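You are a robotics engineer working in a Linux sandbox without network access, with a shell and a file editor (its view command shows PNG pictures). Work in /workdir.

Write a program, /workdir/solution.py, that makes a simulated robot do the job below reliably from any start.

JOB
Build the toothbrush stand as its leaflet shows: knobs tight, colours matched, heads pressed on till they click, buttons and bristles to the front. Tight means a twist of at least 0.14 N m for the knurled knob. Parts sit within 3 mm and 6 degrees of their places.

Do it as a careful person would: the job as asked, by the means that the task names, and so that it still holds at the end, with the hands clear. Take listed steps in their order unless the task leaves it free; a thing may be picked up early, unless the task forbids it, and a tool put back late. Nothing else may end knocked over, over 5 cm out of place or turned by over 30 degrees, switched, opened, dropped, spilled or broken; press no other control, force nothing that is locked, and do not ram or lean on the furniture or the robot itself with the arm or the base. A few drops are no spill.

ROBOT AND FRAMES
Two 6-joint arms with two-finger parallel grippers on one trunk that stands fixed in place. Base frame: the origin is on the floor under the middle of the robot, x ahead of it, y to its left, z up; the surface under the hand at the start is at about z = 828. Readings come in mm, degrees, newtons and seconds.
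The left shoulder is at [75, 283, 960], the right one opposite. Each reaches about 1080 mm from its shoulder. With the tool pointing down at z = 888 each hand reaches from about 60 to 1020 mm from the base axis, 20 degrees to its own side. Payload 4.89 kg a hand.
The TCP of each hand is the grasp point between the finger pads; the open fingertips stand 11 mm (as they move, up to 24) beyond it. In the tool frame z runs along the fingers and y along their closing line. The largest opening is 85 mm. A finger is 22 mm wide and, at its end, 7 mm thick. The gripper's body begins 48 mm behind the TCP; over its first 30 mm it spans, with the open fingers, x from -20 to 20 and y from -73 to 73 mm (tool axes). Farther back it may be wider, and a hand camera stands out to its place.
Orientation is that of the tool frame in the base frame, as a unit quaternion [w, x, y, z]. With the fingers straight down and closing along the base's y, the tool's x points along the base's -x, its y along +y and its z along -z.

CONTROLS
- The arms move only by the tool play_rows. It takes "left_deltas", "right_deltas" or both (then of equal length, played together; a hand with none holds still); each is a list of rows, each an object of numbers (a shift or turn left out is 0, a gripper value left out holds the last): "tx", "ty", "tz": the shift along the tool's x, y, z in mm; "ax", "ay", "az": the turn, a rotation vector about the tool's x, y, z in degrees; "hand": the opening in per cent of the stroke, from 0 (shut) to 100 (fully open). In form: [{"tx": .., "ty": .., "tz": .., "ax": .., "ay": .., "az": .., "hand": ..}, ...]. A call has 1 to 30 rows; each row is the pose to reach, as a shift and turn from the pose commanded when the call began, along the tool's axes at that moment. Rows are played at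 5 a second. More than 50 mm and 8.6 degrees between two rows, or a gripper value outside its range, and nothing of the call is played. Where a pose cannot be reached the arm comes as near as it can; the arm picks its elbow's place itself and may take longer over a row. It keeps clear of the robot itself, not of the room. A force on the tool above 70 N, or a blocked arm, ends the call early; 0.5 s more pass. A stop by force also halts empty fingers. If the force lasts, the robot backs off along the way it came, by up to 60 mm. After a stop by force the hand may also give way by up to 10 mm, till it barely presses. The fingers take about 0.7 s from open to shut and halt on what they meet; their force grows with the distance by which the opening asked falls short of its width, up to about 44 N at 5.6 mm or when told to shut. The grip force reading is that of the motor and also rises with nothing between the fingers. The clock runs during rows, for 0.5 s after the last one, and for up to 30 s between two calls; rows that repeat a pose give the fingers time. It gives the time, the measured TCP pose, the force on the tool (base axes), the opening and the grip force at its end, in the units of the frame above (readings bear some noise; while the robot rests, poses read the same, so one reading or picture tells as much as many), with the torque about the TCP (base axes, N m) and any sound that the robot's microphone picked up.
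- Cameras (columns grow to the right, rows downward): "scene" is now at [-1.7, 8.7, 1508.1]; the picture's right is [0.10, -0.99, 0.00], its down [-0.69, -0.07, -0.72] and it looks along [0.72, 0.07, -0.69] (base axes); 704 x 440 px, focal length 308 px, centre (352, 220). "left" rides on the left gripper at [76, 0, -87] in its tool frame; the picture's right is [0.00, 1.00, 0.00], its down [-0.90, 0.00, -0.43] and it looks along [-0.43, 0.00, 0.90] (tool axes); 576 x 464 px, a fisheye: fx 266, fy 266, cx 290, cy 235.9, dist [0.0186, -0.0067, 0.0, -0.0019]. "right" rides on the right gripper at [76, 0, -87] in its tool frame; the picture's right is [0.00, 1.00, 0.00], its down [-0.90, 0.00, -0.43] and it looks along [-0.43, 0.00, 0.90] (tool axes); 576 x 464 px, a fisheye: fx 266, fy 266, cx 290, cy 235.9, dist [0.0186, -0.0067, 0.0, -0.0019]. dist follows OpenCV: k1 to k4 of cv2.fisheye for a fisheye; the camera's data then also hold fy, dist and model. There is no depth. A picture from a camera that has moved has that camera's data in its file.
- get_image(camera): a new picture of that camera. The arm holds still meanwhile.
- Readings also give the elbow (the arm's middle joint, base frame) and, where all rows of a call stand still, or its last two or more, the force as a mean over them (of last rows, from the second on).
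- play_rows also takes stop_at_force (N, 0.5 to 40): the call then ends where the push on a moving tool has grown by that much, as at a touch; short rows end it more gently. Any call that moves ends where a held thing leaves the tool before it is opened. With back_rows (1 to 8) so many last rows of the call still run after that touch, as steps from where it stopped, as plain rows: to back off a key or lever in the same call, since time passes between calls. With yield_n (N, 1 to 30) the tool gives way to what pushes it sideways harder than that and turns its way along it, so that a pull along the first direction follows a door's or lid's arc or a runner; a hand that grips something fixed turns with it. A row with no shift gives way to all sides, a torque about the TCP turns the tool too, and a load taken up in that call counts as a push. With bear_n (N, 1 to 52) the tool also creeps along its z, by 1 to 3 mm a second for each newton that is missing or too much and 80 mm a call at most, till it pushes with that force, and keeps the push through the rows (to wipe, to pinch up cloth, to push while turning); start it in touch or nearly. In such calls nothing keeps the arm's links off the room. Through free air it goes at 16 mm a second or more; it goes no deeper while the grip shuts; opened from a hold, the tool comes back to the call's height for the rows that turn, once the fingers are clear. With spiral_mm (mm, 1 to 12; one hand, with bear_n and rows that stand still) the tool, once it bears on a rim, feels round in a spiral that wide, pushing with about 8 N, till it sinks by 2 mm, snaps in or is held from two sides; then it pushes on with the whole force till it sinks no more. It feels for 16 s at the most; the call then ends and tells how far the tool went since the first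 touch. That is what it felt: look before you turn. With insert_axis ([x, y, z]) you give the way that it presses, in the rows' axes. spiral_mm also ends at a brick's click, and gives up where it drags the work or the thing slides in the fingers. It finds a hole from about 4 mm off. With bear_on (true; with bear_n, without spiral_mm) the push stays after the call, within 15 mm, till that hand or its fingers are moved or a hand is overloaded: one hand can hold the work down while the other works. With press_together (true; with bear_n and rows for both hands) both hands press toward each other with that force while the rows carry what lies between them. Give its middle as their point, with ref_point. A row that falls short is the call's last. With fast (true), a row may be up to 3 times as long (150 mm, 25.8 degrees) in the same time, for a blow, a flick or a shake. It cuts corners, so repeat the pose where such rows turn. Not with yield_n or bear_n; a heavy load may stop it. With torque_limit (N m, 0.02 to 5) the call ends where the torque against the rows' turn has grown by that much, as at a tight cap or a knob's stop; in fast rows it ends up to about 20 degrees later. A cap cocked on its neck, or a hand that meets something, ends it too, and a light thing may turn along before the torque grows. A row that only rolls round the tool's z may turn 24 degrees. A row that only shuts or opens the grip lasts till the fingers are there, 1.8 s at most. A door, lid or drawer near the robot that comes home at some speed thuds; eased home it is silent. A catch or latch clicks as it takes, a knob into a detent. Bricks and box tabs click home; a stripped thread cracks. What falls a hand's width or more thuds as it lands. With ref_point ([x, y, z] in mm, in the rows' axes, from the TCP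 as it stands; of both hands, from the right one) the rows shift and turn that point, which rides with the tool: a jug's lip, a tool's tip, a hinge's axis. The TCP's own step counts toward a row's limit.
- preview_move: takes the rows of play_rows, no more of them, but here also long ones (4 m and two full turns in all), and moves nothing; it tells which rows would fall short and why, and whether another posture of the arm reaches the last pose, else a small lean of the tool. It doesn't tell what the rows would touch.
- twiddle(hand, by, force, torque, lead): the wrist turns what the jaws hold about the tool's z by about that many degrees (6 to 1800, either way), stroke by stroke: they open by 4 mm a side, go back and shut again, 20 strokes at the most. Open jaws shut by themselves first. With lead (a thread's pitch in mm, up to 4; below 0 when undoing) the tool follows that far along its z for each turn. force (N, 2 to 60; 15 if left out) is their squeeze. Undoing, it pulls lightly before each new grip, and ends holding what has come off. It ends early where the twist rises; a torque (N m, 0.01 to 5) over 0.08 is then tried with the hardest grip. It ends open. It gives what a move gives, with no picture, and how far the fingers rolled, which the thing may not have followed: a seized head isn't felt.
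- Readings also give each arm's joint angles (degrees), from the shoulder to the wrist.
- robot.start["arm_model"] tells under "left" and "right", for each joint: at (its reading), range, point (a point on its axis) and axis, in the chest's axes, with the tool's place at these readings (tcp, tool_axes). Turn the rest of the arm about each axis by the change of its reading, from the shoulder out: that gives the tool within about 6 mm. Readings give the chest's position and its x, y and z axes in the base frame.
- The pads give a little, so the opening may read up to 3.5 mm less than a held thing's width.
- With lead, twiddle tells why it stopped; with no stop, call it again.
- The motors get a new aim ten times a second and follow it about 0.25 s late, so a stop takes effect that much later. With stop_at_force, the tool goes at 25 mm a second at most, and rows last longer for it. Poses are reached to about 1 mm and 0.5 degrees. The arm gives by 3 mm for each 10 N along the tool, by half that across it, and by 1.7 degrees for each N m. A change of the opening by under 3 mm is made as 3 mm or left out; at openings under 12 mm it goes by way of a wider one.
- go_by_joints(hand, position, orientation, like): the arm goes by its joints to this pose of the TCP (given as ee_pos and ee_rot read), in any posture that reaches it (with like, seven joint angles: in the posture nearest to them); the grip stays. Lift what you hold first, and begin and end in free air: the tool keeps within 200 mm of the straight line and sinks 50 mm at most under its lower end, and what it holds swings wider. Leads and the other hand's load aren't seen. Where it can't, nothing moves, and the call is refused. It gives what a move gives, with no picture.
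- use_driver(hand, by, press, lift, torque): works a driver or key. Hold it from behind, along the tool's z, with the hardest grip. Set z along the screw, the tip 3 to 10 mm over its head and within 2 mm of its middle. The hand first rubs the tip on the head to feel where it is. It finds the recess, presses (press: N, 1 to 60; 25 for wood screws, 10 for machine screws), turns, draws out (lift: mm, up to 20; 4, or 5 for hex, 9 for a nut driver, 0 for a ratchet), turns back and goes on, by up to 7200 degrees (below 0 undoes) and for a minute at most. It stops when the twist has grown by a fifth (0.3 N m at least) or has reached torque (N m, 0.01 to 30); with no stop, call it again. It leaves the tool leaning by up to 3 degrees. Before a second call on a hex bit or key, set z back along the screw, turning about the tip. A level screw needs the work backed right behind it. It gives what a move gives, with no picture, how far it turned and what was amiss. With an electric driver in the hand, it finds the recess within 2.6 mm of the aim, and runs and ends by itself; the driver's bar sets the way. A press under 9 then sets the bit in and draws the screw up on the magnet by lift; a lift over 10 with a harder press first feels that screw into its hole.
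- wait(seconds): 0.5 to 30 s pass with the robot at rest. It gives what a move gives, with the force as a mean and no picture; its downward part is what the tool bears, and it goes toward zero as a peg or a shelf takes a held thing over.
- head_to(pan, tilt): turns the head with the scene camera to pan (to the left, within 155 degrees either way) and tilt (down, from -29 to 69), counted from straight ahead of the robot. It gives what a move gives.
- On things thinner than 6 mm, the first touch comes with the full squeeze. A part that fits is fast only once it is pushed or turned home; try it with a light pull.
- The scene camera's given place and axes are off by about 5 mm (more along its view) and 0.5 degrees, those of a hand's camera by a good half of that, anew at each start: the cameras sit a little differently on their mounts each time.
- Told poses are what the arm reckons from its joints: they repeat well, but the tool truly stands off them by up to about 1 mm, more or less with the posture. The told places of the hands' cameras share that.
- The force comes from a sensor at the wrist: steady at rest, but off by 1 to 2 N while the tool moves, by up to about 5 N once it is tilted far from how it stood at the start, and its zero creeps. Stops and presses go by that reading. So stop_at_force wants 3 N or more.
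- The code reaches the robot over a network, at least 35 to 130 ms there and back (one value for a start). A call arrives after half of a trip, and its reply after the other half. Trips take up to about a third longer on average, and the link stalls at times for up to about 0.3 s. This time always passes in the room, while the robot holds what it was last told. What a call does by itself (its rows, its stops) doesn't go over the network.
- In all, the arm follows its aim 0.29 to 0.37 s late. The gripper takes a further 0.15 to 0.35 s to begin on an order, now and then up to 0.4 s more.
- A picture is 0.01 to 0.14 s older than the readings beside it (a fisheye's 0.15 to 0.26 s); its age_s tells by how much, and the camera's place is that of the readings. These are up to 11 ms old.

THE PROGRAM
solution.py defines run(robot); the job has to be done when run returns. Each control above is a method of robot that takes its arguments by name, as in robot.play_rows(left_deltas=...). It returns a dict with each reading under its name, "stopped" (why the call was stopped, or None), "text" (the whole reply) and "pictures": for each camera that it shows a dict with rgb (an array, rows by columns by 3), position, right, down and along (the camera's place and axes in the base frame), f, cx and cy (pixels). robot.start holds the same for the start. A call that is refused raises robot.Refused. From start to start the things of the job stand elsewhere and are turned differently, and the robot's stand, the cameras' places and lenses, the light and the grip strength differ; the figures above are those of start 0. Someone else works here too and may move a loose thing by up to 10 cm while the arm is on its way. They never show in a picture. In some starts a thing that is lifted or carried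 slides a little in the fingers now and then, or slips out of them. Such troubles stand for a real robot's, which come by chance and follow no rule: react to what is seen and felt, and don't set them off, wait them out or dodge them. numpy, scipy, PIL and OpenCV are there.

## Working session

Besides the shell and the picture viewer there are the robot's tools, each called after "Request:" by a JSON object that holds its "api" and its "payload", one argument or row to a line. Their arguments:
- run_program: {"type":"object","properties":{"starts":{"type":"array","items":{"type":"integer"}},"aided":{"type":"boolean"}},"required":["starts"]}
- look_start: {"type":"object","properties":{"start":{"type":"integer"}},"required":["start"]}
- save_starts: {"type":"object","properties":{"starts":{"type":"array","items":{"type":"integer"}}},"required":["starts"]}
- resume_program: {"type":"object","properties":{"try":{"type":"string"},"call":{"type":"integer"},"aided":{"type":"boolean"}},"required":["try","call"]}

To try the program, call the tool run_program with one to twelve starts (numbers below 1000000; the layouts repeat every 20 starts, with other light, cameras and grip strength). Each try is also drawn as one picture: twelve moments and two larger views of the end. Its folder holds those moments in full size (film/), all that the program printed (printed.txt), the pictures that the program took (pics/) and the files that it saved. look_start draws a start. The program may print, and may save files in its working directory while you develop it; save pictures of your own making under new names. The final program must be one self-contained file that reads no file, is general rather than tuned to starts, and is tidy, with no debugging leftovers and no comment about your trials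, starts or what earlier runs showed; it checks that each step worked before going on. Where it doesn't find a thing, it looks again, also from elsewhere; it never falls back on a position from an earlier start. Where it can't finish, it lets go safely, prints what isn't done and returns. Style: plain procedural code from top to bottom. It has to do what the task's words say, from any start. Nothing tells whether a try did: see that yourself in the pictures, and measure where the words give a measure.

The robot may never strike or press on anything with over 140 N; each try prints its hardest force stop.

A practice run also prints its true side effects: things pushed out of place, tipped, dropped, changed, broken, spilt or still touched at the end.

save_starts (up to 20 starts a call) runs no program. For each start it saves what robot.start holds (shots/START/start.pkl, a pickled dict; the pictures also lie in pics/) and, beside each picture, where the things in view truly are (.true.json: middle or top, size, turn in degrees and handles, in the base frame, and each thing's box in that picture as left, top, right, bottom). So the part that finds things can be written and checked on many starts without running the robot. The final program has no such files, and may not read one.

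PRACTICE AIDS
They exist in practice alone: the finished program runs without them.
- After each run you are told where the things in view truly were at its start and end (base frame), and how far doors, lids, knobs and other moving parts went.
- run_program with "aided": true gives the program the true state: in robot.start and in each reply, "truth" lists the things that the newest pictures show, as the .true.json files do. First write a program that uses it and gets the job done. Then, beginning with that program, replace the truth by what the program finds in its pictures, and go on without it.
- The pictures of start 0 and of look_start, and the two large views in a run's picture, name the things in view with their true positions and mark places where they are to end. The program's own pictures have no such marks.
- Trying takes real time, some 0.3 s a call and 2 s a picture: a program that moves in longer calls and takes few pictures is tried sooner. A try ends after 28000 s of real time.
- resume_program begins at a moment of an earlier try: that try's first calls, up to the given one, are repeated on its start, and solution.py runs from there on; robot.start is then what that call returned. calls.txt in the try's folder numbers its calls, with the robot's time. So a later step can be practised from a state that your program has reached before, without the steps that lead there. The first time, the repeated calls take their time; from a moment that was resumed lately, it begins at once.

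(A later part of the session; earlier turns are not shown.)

Request:
{"api": "run_program", "payload": {
  "starts": [220,221,222,223,224,225,226,227,228,229,230,231],
  "aided": true
}}

```text
start 220: the program ran to its end; ended at 788 s after 342 calls; force stops 0; side effects: none; picture: runs/040_start220/film.png
truly, at the start (base frame, mm): toothbrush stand base middle [659.0, 78.0, 876.0], turned -86.0 degrees; spacer tube middle [650.0, 508.0, 859.0], turned -160.0 degrees; spacer tube middle [627.0, 396.0, 859.0], turned 177.0 degrees; bamboo rack plate middle [743.0, 390.0, 850.0], turned -94.0 degrees; rinsing beaker middle [632.0, 307.0, 874.0], turned 148.0 degrees; blue brush handle middle [699.0, -291.0, 907.0], turned -88.0 degrees; pink brush handle middle [694.0, -168.0, 907.0], turned -88.0 degrees; green brush handle middle [702.0, -353.0, 907.0], turned -88.0 degrees; orange brush handle middle [696.0, -229.0, 907.0], turned -88.0 degrees; knurled knob middle [625.0, 428.0, 841.0], turned -94.0 degrees; knurled knob middle [680.0, 424.0, 841.0], turned -94.0 degrees; blue brush head middle [599.0, -234.0, 866.0], turned -88.0 degrees; pink brush head middle [605.0, -357.0, 866.0], turned -88.0 degrees; green brush head middle [597.0, -172.0, 866.0], turned -88.0 degrees; orange brush head middle [602.0, -296.0, 866.0], turned -88.0 degrees; stand parts tray middle [678.0, 394.0, 837.0], turned -94.0 degrees
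truly, at the end (base frame, mm): toothbrush stand base middle [659.0, 78.0, 876.0], turned -86.0 degrees; spacer tube middle [649.0, 220.0, 877.0], turned -176.0 degrees; spacer tube middle [664.0, 8.0, 877.0], turned 176.0 degrees; bamboo rack plate middle [657.0, 114.0, 909.0], turned -86.0 degrees; rinsing beaker middle [667.0, -45.0, 892.0], turned -168.0 degrees; blue brush handle middle [652.0, 182.0, 925.0], turned -86.0 degrees; pink brush handle middle [655.0, 137.0, 925.0], turned -86.0 degrees; green brush handle middle [658.0, 91.0, 925.0], turned -86.0 degrees; orange brush handle middle [661.0, 47.0, 925.0], turned -86.0 degrees; knurled knob middle [664.0, 8.0, 922.0], turned -96.0 degrees; knurled knob middle [649.0, 220.0, 922.0], turned -94.0 degrees; blue brush head middle [650.0, 182.0, 1014.0], turned -86.0 degrees; pink brush head middle [653.0, 137.0, 1014.0], turned -86.0 degrees; green brush head middle [656.0, 90.0, 1014.0], turned -86.0 degrees; orange brush head middle [659.0, 47.0, 1014.0], turned -87.0 degrees; stand parts tray middle [678.0, 394.0, 837.0], turned -94.0 degrees
The stand is built.

start 221: the program ran to its end; ended at 723 s after 320 calls; force stops 0; side effects: none; picture: runs/040_start221/film.png
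truly, at the start (base frame, mm): toothbrush stand base middle [698.0, 24.0, 876.0], turned -98.0 degrees; spacer tube middle [699.0, 336.0, 859.0], turned -21.0 degrees; spacer tube middle [712.0, 416.0, 859.0], turned -11.0 degrees; bamboo rack plate middle [789.0, 356.0, 850.0], turned -87.0 degrees; rinsing beaker middle [684.0, 265.0, 874.0], turned 55.0 degrees; blue brush handle middle [755.0, -346.0, 907.0], turned -91.0 degrees; pink brush handle middle [756.0, -222.0, 907.0], turned -91.0 degrees; green brush handle middle [754.0, -408.0, 907.0], turned -91.0 degrees; orange brush handle middle [756.0, -284.0, 907.0], turned -91.0 degrees; knurled knob middle [674.0, 394.0, 841.0], turned 22.0 degrees; knurled knob middle [722.0, 382.0, 841.0], turned -87.0 degrees; blue brush head middle [659.0, -282.0, 866.0], turned -91.0 degrees; pink brush head middle [657.0, -406.0, 866.0], turned -91.0 degrees; green brush head middle [659.0, -220.0, 866.0], turned -91.0 degrees; orange brush head middle [658.0, -344.0, 866.0], turned -91.0 degrees; stand parts tray middle [724.0, 352.0, 837.0], turned -87.0 degrees
truly, at the end (base frame, mm): toothbrush stand base middle [698.0, 24.0, 876.0], turned -98.0 degrees; spacer tube middle [689.0, -45.0, 877.0], turned -35.0 degrees; spacer tube middle [719.0, 164.0, 877.0], turned -6.0 degrees; bamboo rack plate middle [704.0, 60.0, 909.0], turned -98.0 degrees; rinsing beaker middle [681.0, -97.0, 892.0], turned 85.0 degrees; blue brush handle middle [714.0, 126.0, 925.0], turned -99.0 degrees; pink brush handle middle [708.0, 82.0, 925.0], turned -96.0 degrees; green brush handle middle [701.0, 37.0, 925.0], turned -97.0 degrees; orange brush handle middle [694.0, -8.0, 925.0], turned -98.0 degrees; knurled knob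 middle [688.0, -45.0, 922.0], turned 23.0 degrees; knurled knob middle [719.0, 165.0, 922.0], turned -87.0 degrees; blue brush head middle [712.0, 126.0, 1015.0], turned -98.0 degrees; pink brush head middle [706.0, 82.0, 1014.0], turned -98.0 degrees; green brush head middle [699.0, 37.0, 1014.0], turned -98.0 degrees; orange brush head middle [692.0, -7.0, 1014.0], turned -98.0 degrees
The stand is built.

start 222: the program ran to its end; ended at 792 s after 354 calls; force stops 0; side effects: none; picture: runs/040_start222/film.png
truly, at the start (base frame, mm): toothbrush stand base middle [778.0, 24.0, 876.0], turned -88.0 degrees; spacer tube middle [696.0, 456.0, 859.0], turned -92.0 degrees; spacer tube middle [777.0, 463.0, 859.0], turned -164.0 degrees; bamboo rack plate middle [835.0, 358.0, 850.0], turned -88.0 degrees; rinsing beaker middle [713.0, 313.0, 874.0], turned -47.0 degrees; blue brush handle middle [810.0, -336.0, 907.0], turned -92.0 degrees; pink brush handle middle [813.0, -212.0, 907.0], turned -92.0 degrees; green brush handle middle [808.0, -398.0, 907.0], turned -92.0 degrees; orange brush handle middle [812.0, -274.0, 907.0], turned -92.0 degrees; knurled knob middle [714.0, 383.0, 841.0], turned -88.0 degrees; knurled knob middle [769.0, 385.0, 841.0], turned -88.0 degrees; blue brush head middle [715.0, -271.0, 866.0], turned -92.0 degrees; pink brush head middle [711.0, -395.0, 866.0], turned -92.0 degrees; green brush head middle [717.0, -209.0, 866.0], turned -92.0 degrees; orange brush head middle [713.0, -333.0, 866.0], turned -92.0 degrees; stand parts tray middle [771.0, 355.0, 837.0], turned -88.0 degrees
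truly, at the end (base frame, mm): toothbrush stand base middle [777.0, 24.0, 876.0], turned -88.0 degrees; spacer tube middle [773.0, 165.0, 877.0], turned -47.0 degrees; spacer tube middle [779.0, -47.0, 877.0], turned 165.0 degrees; bamboo rack plate middle [776.0, 59.0, 909.0], turned -88.0 degrees; rinsing beaker middle [781.0, -98.0, 892.0], turned -77.0 degrees; blue brush handle middle [774.0, 128.0, 925.0], turned -89.0 degrees; pink brush handle middle [775.0, 81.0, 925.0], turned -88.0 degrees; green brush handle middle [777.0, 36.0, 925.0], turned -88.0 degrees; orange brush handle middle [778.0, -9.0, 925.0], turned -88.0 degrees; knurled knob middle [779.0, -46.0, 922.0], turned -136.0 degrees; knurled knob middle [772.0, 166.0, 922.0], turned -90.0 degrees; blue brush head middle [772.0, 127.0, 1014.0], turned -88.0 degrees; pink brush head middle [773.0, 81.0, 1014.0], turned -88.0 degrees; green brush head middle [775.0, 36.0, 1014.0], turned -88.0 degrees; orange brush head middle [776.0, -9.0, 1014.0], turned -88.0 degrees
The stand is built.

start 223: the program ran to its end; ended at 785 s after 357 calls; force stops 0; side effects: none; picture: runs/040_start223/film.png
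truly, at the start (base frame, mm): toothbrush stand base middle [663.0, 84.0, 876.0], turned -100.0 degrees; spacer tube middle [581.0, 507.0, 859.0], turned -170.0 degrees; spacer tube middle [527.0, 470.0, 859.0], turned 162.0 degrees; bamboo rack plate middle [682.0, 411.0, 850.0], turned -86.0 degrees; rinsing beaker middle [610.0, 336.0, 874.0], turned 62.0 degrees; blue brush handle middle [668.0, -275.0, 907.0], turned -94.0 degrees; pink brush handle middle [677.0, -152.0, 907.0], turned -94.0 degrees; green brush handle middle [663.0, -337.0, 907.0], turned -94.0 degrees; orange brush handle middle [672.0, -214.0, 907.0], turned -94.0 degrees; knurled knob middle [560.0, 432.0, 841.0], turned -86.0 degrees; knurled knob middle [615.0, 436.0, 841.0], turned -86.0 degrees; blue brush head middle [576.0, -207.0, 866.0], turned -94.0 degrees; pink brush head middle [567.0, -330.0, 866.0], turned -94.0 degrees; green brush head middle [580.0, -145.0, 866.0], turned -94.0 degrees; orange brush head middle [571.0, -268.0, 866.0], turned -94.0 degrees; toothbrush tray middle [620.0, -241.0, 841.0], turned -94.0 degrees
truly, at the end (base frame, mm): toothbrush stand base middle [662.0, 84.0, 876.0], turned -100.0 degrees; spacer tube middle [687.0, 223.0, 877.0], turned -172.0 degrees; spacer tube middle [650.0, 14.0, 877.0], turned 163.0 degrees; bamboo rack plate middle [668.0, 119.0, 909.0], turned -100.0 degrees; rinsing beaker middle [642.0, -38.0, 892.0], turned 87.0 degrees; blue brush handle middle [681.0, 185.0, 925.0], turned -100.0 degrees; pink brush handle middle [673.0, 142.0, 925.0], turned -100.0 degrees; green brush handle middle [665.0, 97.0, 925.0], turned -100.0 degrees; orange brush handle middle [657.0, 52.0, 925.0], turned -100.0 degrees;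 knurled knob middle [650.0, 15.0, 922.0], turned -94.0 degrees; knurled knob middle [687.0, 224.0, 922.0], turned -103.0 degrees; blue brush head middle [679.0, 186.0, 1014.0], turned -101.0 degrees; pink brush head middle [671.0, 142.0, 1014.0], turned -100.0 degrees; green brush head middle [663.0, 98.0, 1014.0], turned -100.0 degrees; orange brush head middle [655.0, 52.0, 1015.0], turned -100.0 degrees; stand parts tray middle [617.0, 406.0, 837.0], turned -86.0 degrees
Mishap: the knob is not where it was
The stand is built.

start 224: the program ran to its end; ended at 885 s after 434 calls; force stops 0; side effects: none; picture: runs/040_start224/film.png
truly, at the start (base frame, mm): toothbrush stand base middle [840.0, -65.0, 876.0], turned -97.0 degrees; spacer tube middle [723.0, 373.0, 859.0], turned 148.0 degrees; spacer tube middle [784.0, 355.0, 859.0], turned -117.0 degrees; bamboo rack plate middle [873.0, 252.0, 850.0], turned -92.0 degrees; rinsing beaker middle [781.0, 157.0, 874.0], turned -8.0 degrees; blue brush handle middle [871.0, -433.0, 907.0], turned -88.0 degrees; pink brush handle middle [868.0, -309.0, 907.0], turned -88.0 degrees; green brush handle middle [873.0, -495.0, 907.0], turned -88.0 degrees; orange brush handle middle [869.0, -371.0, 907.0], turned -88.0 degrees; knurled knob middle [760.0, 266.0, 841.0], turned -27.0 degrees; knurled knob middle [806.0, 270.0, 841.0], turned 80.0 degrees; blue brush head middle [773.0, -374.0, 866.0], turned -88.0 degrees; pink brush head middle [776.0, -498.0, 866.0], turned -88.0 degrees; green brush head middle [771.0, -312.0, 866.0], turned -88.0 degrees; orange brush head middle [774.0, -436.0, 866.0], turned -88.0 degrees; toothbrush tray middle [820.0, -403.0, 841.0], turned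 -88.0 degrees
truly, at the end (base frame, mm): toothbrush stand base middle [839.0, -66.0, 876.0], turned -97.0 degrees; spacer tube middle [830.0, -136.0, 877.0], turned 149.0 degrees; spacer tube middle [856.0, 75.0, 877.0], turned -117.0 degrees; bamboo rack plate middle [844.0, -31.0, 909.0], turned -97.0 degrees; rinsing beaker middle [826.0, -187.0, 892.0], turned 21.0 degrees; blue brush handle middle [852.0, 37.0, 925.0], turned -94.0 degrees; pink brush handle middle [847.0, -8.0, 925.0], turned -98.0 degrees; green brush handle middle [841.0, -53.0, 925.0], turned -99.0 degrees; orange brush handle middle [836.0, -97.0, 925.0], turned -98.0 degrees; knurled knob middle [831.0, -135.0, 922.0], turned -29.0 degrees; knurled knob middle [857.0, 75.0, 922.0], turned 82.0 degrees; blue brush head middle [850.0, 37.0, 1014.0], turned -97.0 degrees; pink brush head middle [845.0, -7.0, 1014.0], turned -97.0 degrees; green brush head middle [839.0, -53.0, 1014.0], turned -97.0 degrees; orange brush head middle [834.0, -97.0, 1014.0], turned -97.0 degrees
The stand is built.

start 225: the program ran to its end; ended at 894 s after 404 calls; force stops 0; side effects: none; picture: runs/040_start225/film.png
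truly, at the start (base frame, mm): toothbrush stand base middle [764.0, 82.0, 876.0], turned 80.0 degrees; spacer tube middle [689.0, 491.0, 859.0], turned -87.0 degrees; spacer tube middle [758.0, 470.0, 859.0], turned 120.0 degrees; bamboo rack plate middle [813.0, 407.0, 850.0], turned -87.0 degrees; rinsing beaker middle [695.0, 362.0, 874.0], turned 88.0 degrees; blue brush handle middle [814.0, -271.0, 907.0], turned -90.0 degrees; pink brush handle middle [814.0, -147.0, 907.0], turned -90.0 degrees; green brush handle middle [814.0, -333.0, 907.0], turned -90.0 degrees; orange brush handle middle [814.0, -209.0, 907.0], turned -90.0 degrees; knurled knob middle [692.0, 431.0, 841.0], turned -87.0 degrees; knurled knob middle [739.0, 429.0, 841.0], turned -105.0 degrees; blue brush head middle [717.0, -209.0, 866.0], turned -90.0 degrees; pink brush head middle [717.0, -333.0, 866.0], turned -90.0 degrees; green brush head middle [717.0, -147.0, 866.0], turned -90.0 degrees; orange brush head middle [717.0, -271.0, 866.0], turned -90.0 degrees; stand parts tray middle [748.0, 404.0, 837.0], turned -87.0 degrees
truly, at the end (base frame, mm): toothbrush stand base middle [764.0, 82.0, 876.0], turned 80.0 degrees; spacer tube middle [740.0, -58.0, 877.0], turned -90.0 degrees; spacer tube middle [776.0, 152.0, 877.0], turned 123.0 degrees; bamboo rack plate middle [759.0, 46.0, 909.0], turned -100.0 degrees; rinsing beaker middle [785.0, 203.0, 892.0], turned 42.0 degrees; blue brush handle middle [747.0, -20.0, 925.0], turned 81.0 degrees; pink brush handle middle [754.0, 24.0, 925.0], turned 80.0 degrees; green brush handle middle [762.0, 68.0, 925.0], turned 81.0 degrees; orange brush handle middle [770.0, 113.0, 925.0], turned 82.0 degrees; knurled knob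 middle [741.0, -58.0, 922.0], turned -58.0 degrees; knurled knob middle [776.0, 151.0, 922.0], turned -121.0 degrees; blue brush head middle [749.0, -21.0, 1014.0], turned 81.0 degrees; pink brush head middle [756.0, 24.0, 1014.0], turned 80.0 degrees; green brush head middle [764.0, 68.0, 1014.0], turned 81.0 degrees; orange brush head middle [772.0, 113.0, 1014.0], turned 80.0 degrees
Mishap: the left hand was stopped: stopped in row 6 (left hand): the held thing left the tool; the commanded pose is now the measured one
Mishap: the knob is not where it was
The stand is built.

start 226: the program ran to its end; ended at 763 s after 321 calls; force stops 0; side effects: none; picture: runs/040_start226/film.png
truly, at the start (base frame, mm): toothbrush stand base middle [717.0, 39.0, 876.0], turned 61.0 degrees; spacer tube middle [644.0, 333.0, 859.0], turned 118.0 degrees; spacer tube middle [626.0, 415.0, 859.0], turned -129.0 degrees; bamboo rack plate middle [779.0, 350.0, 850.0], turned -90.0 degrees; rinsing beaker middle [646.0, 272.0, 874.0], turned -174.0 degrees; blue brush handle middle [774.0, -343.0, 907.0], turned -92.0 degrees; pink brush handle middle [778.0, -219.0, 907.0], turned -92.0 degrees; green brush handle middle [772.0, -405.0, 907.0], turned -92.0 degrees; orange brush handle middle [776.0, -281.0, 907.0], turned -92.0 degrees; knurled knob middle [659.0, 380.0, 841.0], turned -90.0 degrees; knurled knob middle [714.0, 380.0, 841.0], turned -90.0 degrees; blue brush head middle [679.0, -278.0, 866.0], turned -92.0 degrees; pink brush head middle [675.0, -402.0, 866.0], turned -92.0 degrees; green brush head middle [681.0, -216.0, 866.0], turned -92.0 degrees; orange brush head middle [677.0, -340.0, 866.0], turned -92.0 degrees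; toothbrush tray middle [725.0, -310.0, 841.0], turned -92.0 degrees
truly, at the end (base frame, mm): toothbrush stand base middle [717.0, 39.0, 876.0], turned 61.0 degrees; spacer tube middle [750.0, 101.0, 877.0], turned 162.0 degrees; spacer tube middle [649.0, -86.0, 877.0], turned -134.0 degrees; bamboo rack plate middle [700.0, 7.0, 909.0], turned -119.0 degrees; rinsing beaker middle [776.0, 146.0, 892.0], turned -175.0 degrees; blue brush handle middle [667.0, -51.0, 925.0], turned 64.0 degrees; pink brush handle middle [688.0, -12.0, 925.0], turned 62.0 degrees; green brush handle middle [710.0, 27.0, 925.0], turned 64.0 degrees; orange brush handle middle [731.0, 67.0, 925.0], turned 61.0 degrees; knurled knob middle [649.0, -86.0, 922.0], turned -107.0 degrees; knurled knob middle [750.0, 101.0, 922.0], turned -90.0 degrees; blue brush head middle [669.0, -52.0, 1014.0], turned 61.0 degrees; pink brush head middle [690.0, -13.0, 1014.0], turned 62.0 degrees; green brush head middle [712.0, 26.0, 1014.0], turned 61.0 degrees; orange brush head middle [733.0, 66.0, 1014.0], turned 62.0 degrees
The stand is built.

start 227: the program ran to its end; ended at 747 s after 333 calls; force stops 0; side effects: none; picture: runs/040_start227/film.png
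truly, at the start (base frame, mm): toothbrush stand base middle [654.0, 28.0, 876.0], turned -95.0 degrees; spacer tube middle [655.0, 314.0, 859.0], turned 103.0 degrees; spacer tube middle [612.0, 459.0, 859.0], turned 119.0 degrees; bamboo rack plate middle [728.0, 347.0, 850.0], turned -93.0 degrees; rinsing beaker middle [600.0, 257.0, 874.0], turned 23.0 degrees; blue brush handle middle [726.0, -323.0, 907.0], turned -89.0 degrees; pink brush handle middle [724.0, -199.0, 907.0], turned -89.0 degrees; green brush handle middle [727.0, -385.0, 907.0], turned -89.0 degrees; orange brush handle middle [725.0, -261.0, 907.0], turned -89.0 degrees; knurled knob middle [619.0, 391.0, 841.0], turned -164.0 degrees; knurled knob middle [669.0, 399.0, 841.0], turned 5.0 degrees; blue brush head middle [628.0, -263.0, 866.0], turned -89.0 degrees; pink brush head middle [630.0, -387.0, 866.0], turned -89.0 degrees; green brush head middle [627.0, -201.0, 866.0], turned -89.0 degrees; orange brush head middle [629.0, -325.0, 866.0], turned -89.0 degrees; stand parts tray middle [663.0, 350.0, 837.0], turned -93.0 degrees
truly, at the end (base frame, mm): toothbrush stand base middle [654.0, 29.0, 876.0], turned -94.0 degrees; spacer tube middle [664.0, 170.0, 877.0], turned 105.0 degrees; spacer tube middle [649.0, -41.0, 877.0], turned 164.0 degrees; bamboo rack plate middle [657.0, 65.0, 909.0], turned -94.0 degrees; rinsing beaker middle [646.0, -94.0, 892.0], turned 53.0 degrees; blue brush handle middle [662.0, 131.0, 925.0], turned -95.0 degrees; pink brush handle middle [659.0, 87.0, 925.0], turned -95.0 degrees; green brush handle middle [655.0, 42.0, 925.0], turned -95.0 degrees; orange brush handle middle [652.0, -2.0, 925.0], turned -94.0 degrees; knurled knob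 middle [649.0, -41.0, 922.0], turned -163.0 degrees; knurled knob middle [665.0, 170.0, 922.0], turned -37.0 degrees; blue brush head middle [660.0, 131.0, 1014.0], turned -94.0 degrees; pink brush head middle [657.0, 87.0, 1014.0], turned -94.0 degrees; green brush head middle [653.0, 43.0, 1015.0], turned -94.0 degrees; orange brush head middle [650.0, -2.0, 1014.0], turned -94.0 degrees; stand parts tray middle [663.0, 350.0, 837.0], turned -93.0 degrees
The stand is built.

start 228: the program ran to its end; ended at 749 s after 348 calls; force stops 0; side effects: none; picture: runs/040_start228/film.png
truly, at the start (base frame, mm): toothbrush stand base middle [658.0, -12.0, 876.0], turned -87.0 degrees; spacer tube middle [593.0, 428.0, 859.0], turned 13.0 degrees; spacer tube middle [586.0, 298.0, 859.0], turned 62.0 degrees; bamboo rack plate middle [730.0, 320.0, 850.0], turned -85.0 degrees; rinsing beaker middle [633.0, 233.0, 874.0], turned -14.0 degrees; blue brush handle middle [702.0, -382.0, 907.0], turned -96.0 degrees; pink brush handle middle [716.0, -259.0, 907.0], turned -96.0 degrees; green brush handle middle [696.0, -444.0, 907.0], turned -96.0 degrees; orange brush handle middle [709.0, -321.0, 907.0], turned -96.0 degrees; knurled knob middle [608.0, 340.0, 841.0], turned -85.0 degrees; knurled knob middle [663.0, 345.0, 841.0], turned -85.0 degrees; blue brush head middle [612.0, -310.0, 866.0], turned -96.0 degrees; pink brush head middle [599.0, -433.0, 866.0], turned -96.0 degrees; green brush head middle [619.0, -248.0, 866.0], turned -96.0 degrees; orange brush head middle [606.0, -372.0, 866.0], turned -96.0 degrees; toothbrush tray middle [656.0, -346.0, 841.0], turned -96.0 degrees
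truly, at the end (base frame, mm): toothbrush stand base middle [658.0, -12.0, 876.0], turned -87.0 degrees; spacer tube middle [652.0, 130.0, 877.0], turned 57.0 degrees; spacer tube middle [661.0, -82.0, 877.0], turned 81.0 degrees; bamboo rack plate middle [657.0, 24.0, 909.0], turned -87.0 degrees; rinsing beaker middle [663.0, -135.0, 892.0], turned 29.0 degrees; blue brush handle middle [654.0, 91.0, 925.0], turned -91.0 degrees; pink brush handle middle [656.0, 47.0, 925.0], turned -87.0 degrees; green brush handle middle [657.0, 1.0, 925.0], turned -87.0 degrees; orange brush handle middle [659.0, -44.0, 925.0], turned -87.0 degrees; knurled knob middle [661.0, -82.0, 922.0], turned -101.0 degrees; knurled knob middle [651.0, 130.0, 922.0], turned -87.0 degrees; blue brush head middle [652.0, 91.0, 1014.0], turned -87.0 degrees; pink brush head middle [654.0, 47.0, 1014.0], turned -87.0 degrees; green brush head middle [656.0, 1.0, 1014.0], turned -87.0 degrees; orange brush head middle [657.0, -44.0, 1014.0], turned -87.0 degrees; toothbrush tray middle [656.0, -346.0, 841.0], turned -96.0 degrees
Mishap: the spacer slipped out
The stand is built.

start 229: the program ran to its end; ended at 718 s after 337 calls; force stops 0; side effects: none; picture: runs/040_start229/film.png
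truly, at the start (base frame, mm): toothbrush stand base middle [678.0, 32.0, 876.0], turned -91.0 degrees; spacer tube middle [674.0, 419.0, 859.0], turned 31.0 degrees; spacer tube middle [626.0, 422.0, 859.0], turned -143.0 degrees; bamboo rack plate middle [779.0, 350.0, 850.0], turned -90.0 degrees; rinsing beaker middle [666.0, 314.0, 874.0], turned -9.0 degrees; blue brush handle middle [743.0, -330.0, 907.0], turned -89.0 degrees; pink brush handle middle [740.0, -206.0, 907.0], turned -89.0 degrees; green brush handle middle [744.0, -392.0, 907.0], turned -89.0 degrees; orange brush handle middle [741.0, -268.0, 907.0], turned -89.0 degrees; knurled knob middle [659.0, 380.0, 841.0], turned -90.0 degrees; knurled knob middle [714.0, 380.0, 841.0], turned -90.0 degrees; blue brush head middle [644.0, -270.0, 866.0], turned -89.0 degrees; pink brush head middle [648.0, -394.0, 866.0], turned -89.0 degrees; green brush head middle [643.0, -208.0, 866.0], turned -89.0 degrees; orange brush head middle [646.0, -332.0, 866.0], turned -89.0 degrees; toothbrush tray middle [692.0, -300.0, 841.0], turned -89.0 degrees
truly, at the end (base frame, mm): toothbrush stand base middle [678.0, 33.0, 876.0], turned -91.0 degrees; spacer tube middle [680.0, 174.0, 877.0], turned 45.0 degrees; spacer tube middle [677.0, -37.0, 877.0], turned -134.0 degrees; bamboo rack plate middle [680.0, 69.0, 909.0], turned -91.0 degrees; rinsing beaker middle [677.0, -89.0, 892.0], turned 22.0 degrees; blue brush handle middle [680.0, 137.0, 925.0], turned -91.0 degrees; pink brush handle middle [679.0, 92.0, 925.0], turned -90.0 degrees; green brush handle middle [679.0, 46.0, 925.0], turned -88.0 degrees; orange brush handle middle [678.0, 1.0, 925.0], turned -90.0 degrees; knurled knob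 middle [677.0, -37.0, 922.0], turned -93.0 degrees; knurled knob middle [681.0, 175.0, 922.0], turned -91.0 degrees; blue brush head middle [678.0, 137.0, 1014.0], turned -91.0 degrees; pink brush head middle [677.0, 92.0, 1014.0], turned -91.0 degrees; green brush head middle [677.0, 46.0, 1014.0], turned -91.0 degrees; orange brush head middle [676.0, 1.0, 1014.0], turned -90.0 degrees
The stand is built.

start 230: the program ran to its end; ended at 815 s after 365 calls; force stops 0; side effects: none; picture: runs/040_start230/film.png
truly, at the start (base frame, mm): toothbrush stand base middle [697.0, 88.0, 876.0], turned -90.0 degrees; spacer tube middle [624.0, 465.0, 859.0], turned -120.0 degrees; spacer tube middle [716.0, 520.0, 859.0], turned 86.0 degrees; bamboo rack plate middle [775.0, 403.0, 850.0], turned -90.0 degrees; rinsing beaker middle [679.0, 312.0, 874.0], turned 40.0 degrees; blue brush handle middle [762.0, -291.0, 907.0], turned -95.0 degrees; pink brush handle middle [773.0, -167.0, 907.0], turned -95.0 degrees; green brush handle middle [757.0, -353.0, 907.0], turned -95.0 degrees; orange brush handle middle [768.0, -229.0, 907.0], turned -95.0 degrees; knurled knob middle [655.0, 432.0, 841.0], turned -90.0 degrees; knurled knob middle [710.0, 433.0, 841.0], turned -90.0 degrees; blue brush head middle [671.0, -221.0, 866.0], turned -95.0 degrees; pink brush head middle [661.0, -345.0, 866.0], turned -95.0 degrees; green brush head middle [676.0, -159.0, 866.0], turned -95.0 degrees; orange brush head middle [666.0, -283.0, 866.0], turned -95.0 degrees; toothbrush tray middle [715.0, -256.0, 841.0], turned -95.0 degrees
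truly, at the end (base frame, mm): toothbrush stand base middle [699.0, 88.0, 876.0], turned -91.0 degrees; spacer tube middle [700.0, 230.0, 877.0], turned -121.0 degrees; spacer tube middle [698.0, 18.0, 877.0], turned 29.0 degrees; bamboo rack plate middle [699.0, 124.0, 909.0], turned -91.0 degrees; rinsing beaker middle [697.0, -35.0, 892.0], turned 71.0 degrees; blue brush handle middle [701.0, 191.0, 925.0], turned -81.0 degrees; pink brush handle middle [699.0, 146.0, 925.0], turned -84.0 degrees; green brush handle middle [700.0, 102.0, 925.0], turned -93.0 degrees; orange brush handle middle [698.0, 56.0, 925.0], turned -81.0 degrees; knurled knob middle [698.0, 18.0, 922.0], turned -93.0 degrees; knurled knob middle [700.0, 230.0, 922.0], turned -89.0 degrees; blue brush head middle [699.0, 191.0, 1014.0], turned -81.0 degrees; pink brush head middle [697.0, 146.0, 1014.0], turned -84.0 degrees; green brush head middle [698.0, 102.0, 1014.0], turned -95.0 degrees; orange brush head middle [696.0, 56.0, 1015.0], turned -91.0 degrees
The stand is built.

start 231: the program ran to its end; ended at 757 s after 337 calls; force stops 0; side effects: none; picture: runs/040_start231/film.png
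truly, at the start (base frame, mm): toothbrush stand base middle [775.0, -31.0, 876.0], turned -92.0 degrees; spacer tube middle [680.0, 395.0, 859.0], turned -86.0 degrees; spacer tube middle [730.0, 406.0, 859.0], turned 13.0 degrees; bamboo rack plate middle [826.0, 289.0, 850.0], turned -94.0 degrees; rinsing beaker middle [726.0, 232.0, 874.0], turned -94.0 degrees; blue brush handle middle [811.0, -399.0, 907.0], turned -90.0 degrees; pink brush handle middle [812.0, -275.0, 907.0], turned -90.0 degrees; green brush handle middle [811.0, -461.0, 907.0], turned -90.0 degrees; orange brush handle middle [811.0, -337.0, 907.0], turned -90.0 degrees; knurled knob middle [709.0, 328.0, 841.0], turned -94.0 degrees; knurled knob middle [764.0, 324.0, 841.0], turned -94.0 degrees; blue brush head middle [714.0, -336.0, 866.0], turned -90.0 degrees; pink brush head middle [714.0, -460.0, 866.0], turned -90.0 degrees; green brush head middle [715.0, -274.0, 866.0], turned -90.0 degrees; orange brush head middle [714.0, -398.0, 866.0], turned -90.0 degrees; toothbrush tray middle [761.0, -368.0, 841.0], turned -90.0 degrees
truly, at the end (base frame, mm): toothbrush stand base middle [776.0, -31.0, 876.0], turned -91.0 degrees; spacer tube middle [774.0, -102.0, 877.0], turned -89.0 degrees; spacer tube middle [779.0, 110.0, 877.0], turned 14.0 degrees; bamboo rack plate middle [777.0, 4.0, 909.0], turned -91.0 degrees; rinsing beaker middle [773.0, -154.0, 892.0], turned -65.0 degrees; blue brush handle middle [779.0, 72.0, 925.0], turned -92.0 degrees; pink brush handle middle [777.0, 27.0, 925.0], turned -92.0 degrees; green brush handle middle [776.0, -18.0, 925.0], turned -91.0 degrees; orange brush handle middle [776.0, -63.0, 925.0], turned -91.0 degrees; knurled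 knob middle [774.0, -101.0, 922.0], turned -94.0 degrees; knurled knob middle [779.0, 111.0, 922.0], turned -94.0 degrees; blue brush head middle [777.0, 72.0, 1014.0], turned -91.0 degrees; pink brush head middle [775.0, 27.0, 1014.0], turned -92.0 degrees; green brush head middle [774.0, -18.0, 1015.0], turned -92.0 degrees; orange brush head middle [774.0, -63.0, 1014.0], turned -92.0 degrees
The stand is built.
```

```bash
cd /workdir; ls runs | tail -15; wc -l src/*.py; wc -l runs/040_start230/out.txt; ls runs/040_start230; cat src/dev.txt
```

```text
039_start19
039_start7
039_start8
040_start220
040_start221
040_start222
040_start223
040_start224
040_start225
040_start226
040_start227
040_start228
040_start229
040_start230
040_start231
   140 src/a_head.py
    94 src/b_arm.py
   172 src/c_move.py
   343 src/d_see.py
   140 src/e_world.py
   287 src/f_find.py
   158 src/g_survey.py
   201 src/h_plan.py
   508 src/i_handle.py
    59 src/j_main.py
    30 src/z_data.py
    32 src/z_drop.py
    27 src/z_jam.py
     1 src/z_none.py
   129 src/z_phys.py
    10 src/z_res.py
  2331 total
211 runs/040_start230/out.txt
calls.txt
data.pkl
film
film.png
out.txt
pics
printed.txt
solution.py


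import pickle,inspect as _insp,time as _time
OUT=open('out.txt','w'); KEPT=[]; FITS=[]
def say(*a): _print(f"{state['reply']['time']:6.1f}",*a,file=OUT); OUT.flush()
def r1(x,n=1): return np.round(np.asarray(x,float),n).tolist()
def dump(): pickle.dump(dict(views=KEPT,truth=state['robot'].start.get('truth'),mount=state['mount'],trays=state['trays'],table=state['table'],edge=state.get('edge'),holders=state['holders']),open('data.pkl','wb'))
def look(camera):
    r=state["robot"].get_image(camera=camera); picture=r["pictures"][camera]; state['LT']=r.get('truth')
    v=make_view(picture) if camera == "scene" else hand_view(camera, picture)
    k={a:b for a,b in v.items() if a not in('rgb','free')}
    k.update(png=cv2.imencode('.png',picture['rgb'],[cv2.IMWRITE_PNG_COMPRESSION,1])[1],free=np.packbits(v['free']>0),truth=r.get('truth'),hand=camera,time=state['reply']['time'],
             tag='/'.join(f.function for f in _insp.stack(0)[1:3]),part=state.get('DEVPART'),parts=pickle.loads(pickle.dumps(state['parts'])),base=dict(state.get('base',{})))
    KEPT.append(k); return v
def true_of(part):
    c=[t for t in (state.get('LT') or []) if part['kind'] in t['name'] and part.get('colour','') in t['name'] and 'tray' not in t['name']]
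    if not c or 'at' not in part: return ''
    mid=part['at']+part['axes'][:,2]*SIZE[part['kind']][1]/2
    t=min(c,key=lambda t:np.linalg.norm(t['centre']-mid))
    return f"err {r1(mid-t['centre'])} yaw {wrap(yaw_of(part)-t['yaw']):.1f} lean {np.degrees(np.arccos(min(1,part['axes'][2,2]))):.1f}/{t['tilt']}"
def fits():
    s=' '.join(f'{a:.2f}({b})' for a,b in (FITS if len(FITS)<7 else FITS[:3]+FITS[-3:])); FITS.clear(); return s
def hook(name,after):
    f=globals()[name]
    def g(*a,**k):
        try: r=f(*a,**k)
        except Trouble as e: say('  !',name,e,fits()); raise
        after(r,*a,**k); return r
    globals()[name]=g
def status(h): return f"{r1(pose_of(h))} F={r1(force_on(h))} op={opening_of(h):.1f}"
def _call(r,name,**k):
    extra=[l for l in r['text'].split('\n') if l and not any(l.startswith(p) for p in('time','left_','right_','chest','head ','truth','left joints allow','right joints allow'))]
    extra=[l for l in extra if 'changed by as much as was asked' not in l]
    if extra: say('    >',name,extra)
    if name=='twiddle': say('    twiddled',status(k['hand']),r[k['hand']+'_ft_torque'])
hook('call',_call)
LAST=[None]
hook('fit_outline',lambda r,*a,**k:(FITS.append((r[2],r[3])),LAST.__setitem__(0,r[0])))
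hook('fit_mount',lambda r,h,v:(FITS.clear(),say('mount',h,r,r1(state['mount'][h],2),r1(state['base']['at']),round(state['base']['yaw'],2))))
hook('spot_tray',lambda r,*a:say('tray',r and (r1(r['at']),r['yaw'])))
hook('find_upright',lambda r,v,p,*a:say(' find',name_of(p),r,r1(p.get('at',0)),true_of(p),fits(),f'v{len(KEPT)-1}'))
hook('measure_grip',lambda r,v,p:say(' grip',r1(p['grip'][0]),true_of(p),fits(),f'v{len(KEPT)-1}'))
hook('follow_stand',lambda r,*a:say(' stand',r,r1(state['base']['at']),round(state['base']['yaw'],2),fits()))
hook('inspect',lambda r,v,p:say(' inspect',name_of(p),p['placed'],p['done'],r1(p['at']-seat_target(p)[0]),true_of(p),'z',round(LAST[0][2]-seat_target(p)[0][2],1),fits(),f'v{len(KEPT)-1}'))
hook('aim',lambda r,v,p:p['kind']=='head' and say(' aim',r1(r-seat_target(p)[0]),fits()))
hook('find_lying',lambda r,v,p,*a:say(' lying',name_of(p),r,r1(p.get('at',0)),r1(p['axes'][:,2],2) if r else '',true_of(p),fits(),f'v{len(KEPT)-1}'))
hook('examine',lambda r,p:say(' examined',r,true_of(p),r1(p['axes'][:,2],2)))
hook('choose_grip',lambda r,p,t:say(' plan',r and (r[0],r1(r[1],0),round(r[3]),r1(r[2][0],0),r[2][3])))
hook('poise',lambda r,p,f,*a:say(' poise miss',r1(f-in_hand(p)),status(p['held'])))
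hook('feel_down',lambda r,p,l,f:say(' down',f,'N left',round(r,1),status(p['held'])))
hook('take',lambda r,h,*a:say(' took',r,status(h)))
hook('roll',lambda r,h,by,**k:k and say('  roll',round(by),status(h),r[h+'_ft_torque'],r[h+'_gripper_force']))
hook('press_head',lambda r,p:say(' pressed',status(p['held'])))
hook('label_yaw',lambda r,v,p:(FITS.clear(),say(' label',None if r is None else round(wrap(r-state['base']['yaw']),1),true_of(dict(p,axes=yaw_axes(r or 0))),f'v{len(KEPT)-1}')))
hook('bristle_yaw',lambda r,v,p:say(' facing',r,true_of(dict(p,axes=yaw_axes(r or 0)))))
hook('travel',lambda r,*a,**k:None)
_print=print
def print(*a,**k):
    if not k: say('PRINT',*a)
    if isinstance(a[-1],Exception) and not isinstance(a[-1],Trouble): say('BUG',''.join(__import__('traceback').format_exception(a[-1])))
    _print(*a,**k)
_install=install
def install(part,along):
    state['DEVPART']=[p is part for p in state['parts']].index(True); say('INSTALL',name_of(part),along,f'cpu {_time.process_time():.0f}'); _install(part,along); dump()
_recover=recover
def recover(part): say('RECOVER',status(state['working'])); _recover(part)
_run=run
def run(robot):
    try: _run(robot); say('END')
    finally: dump()
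```

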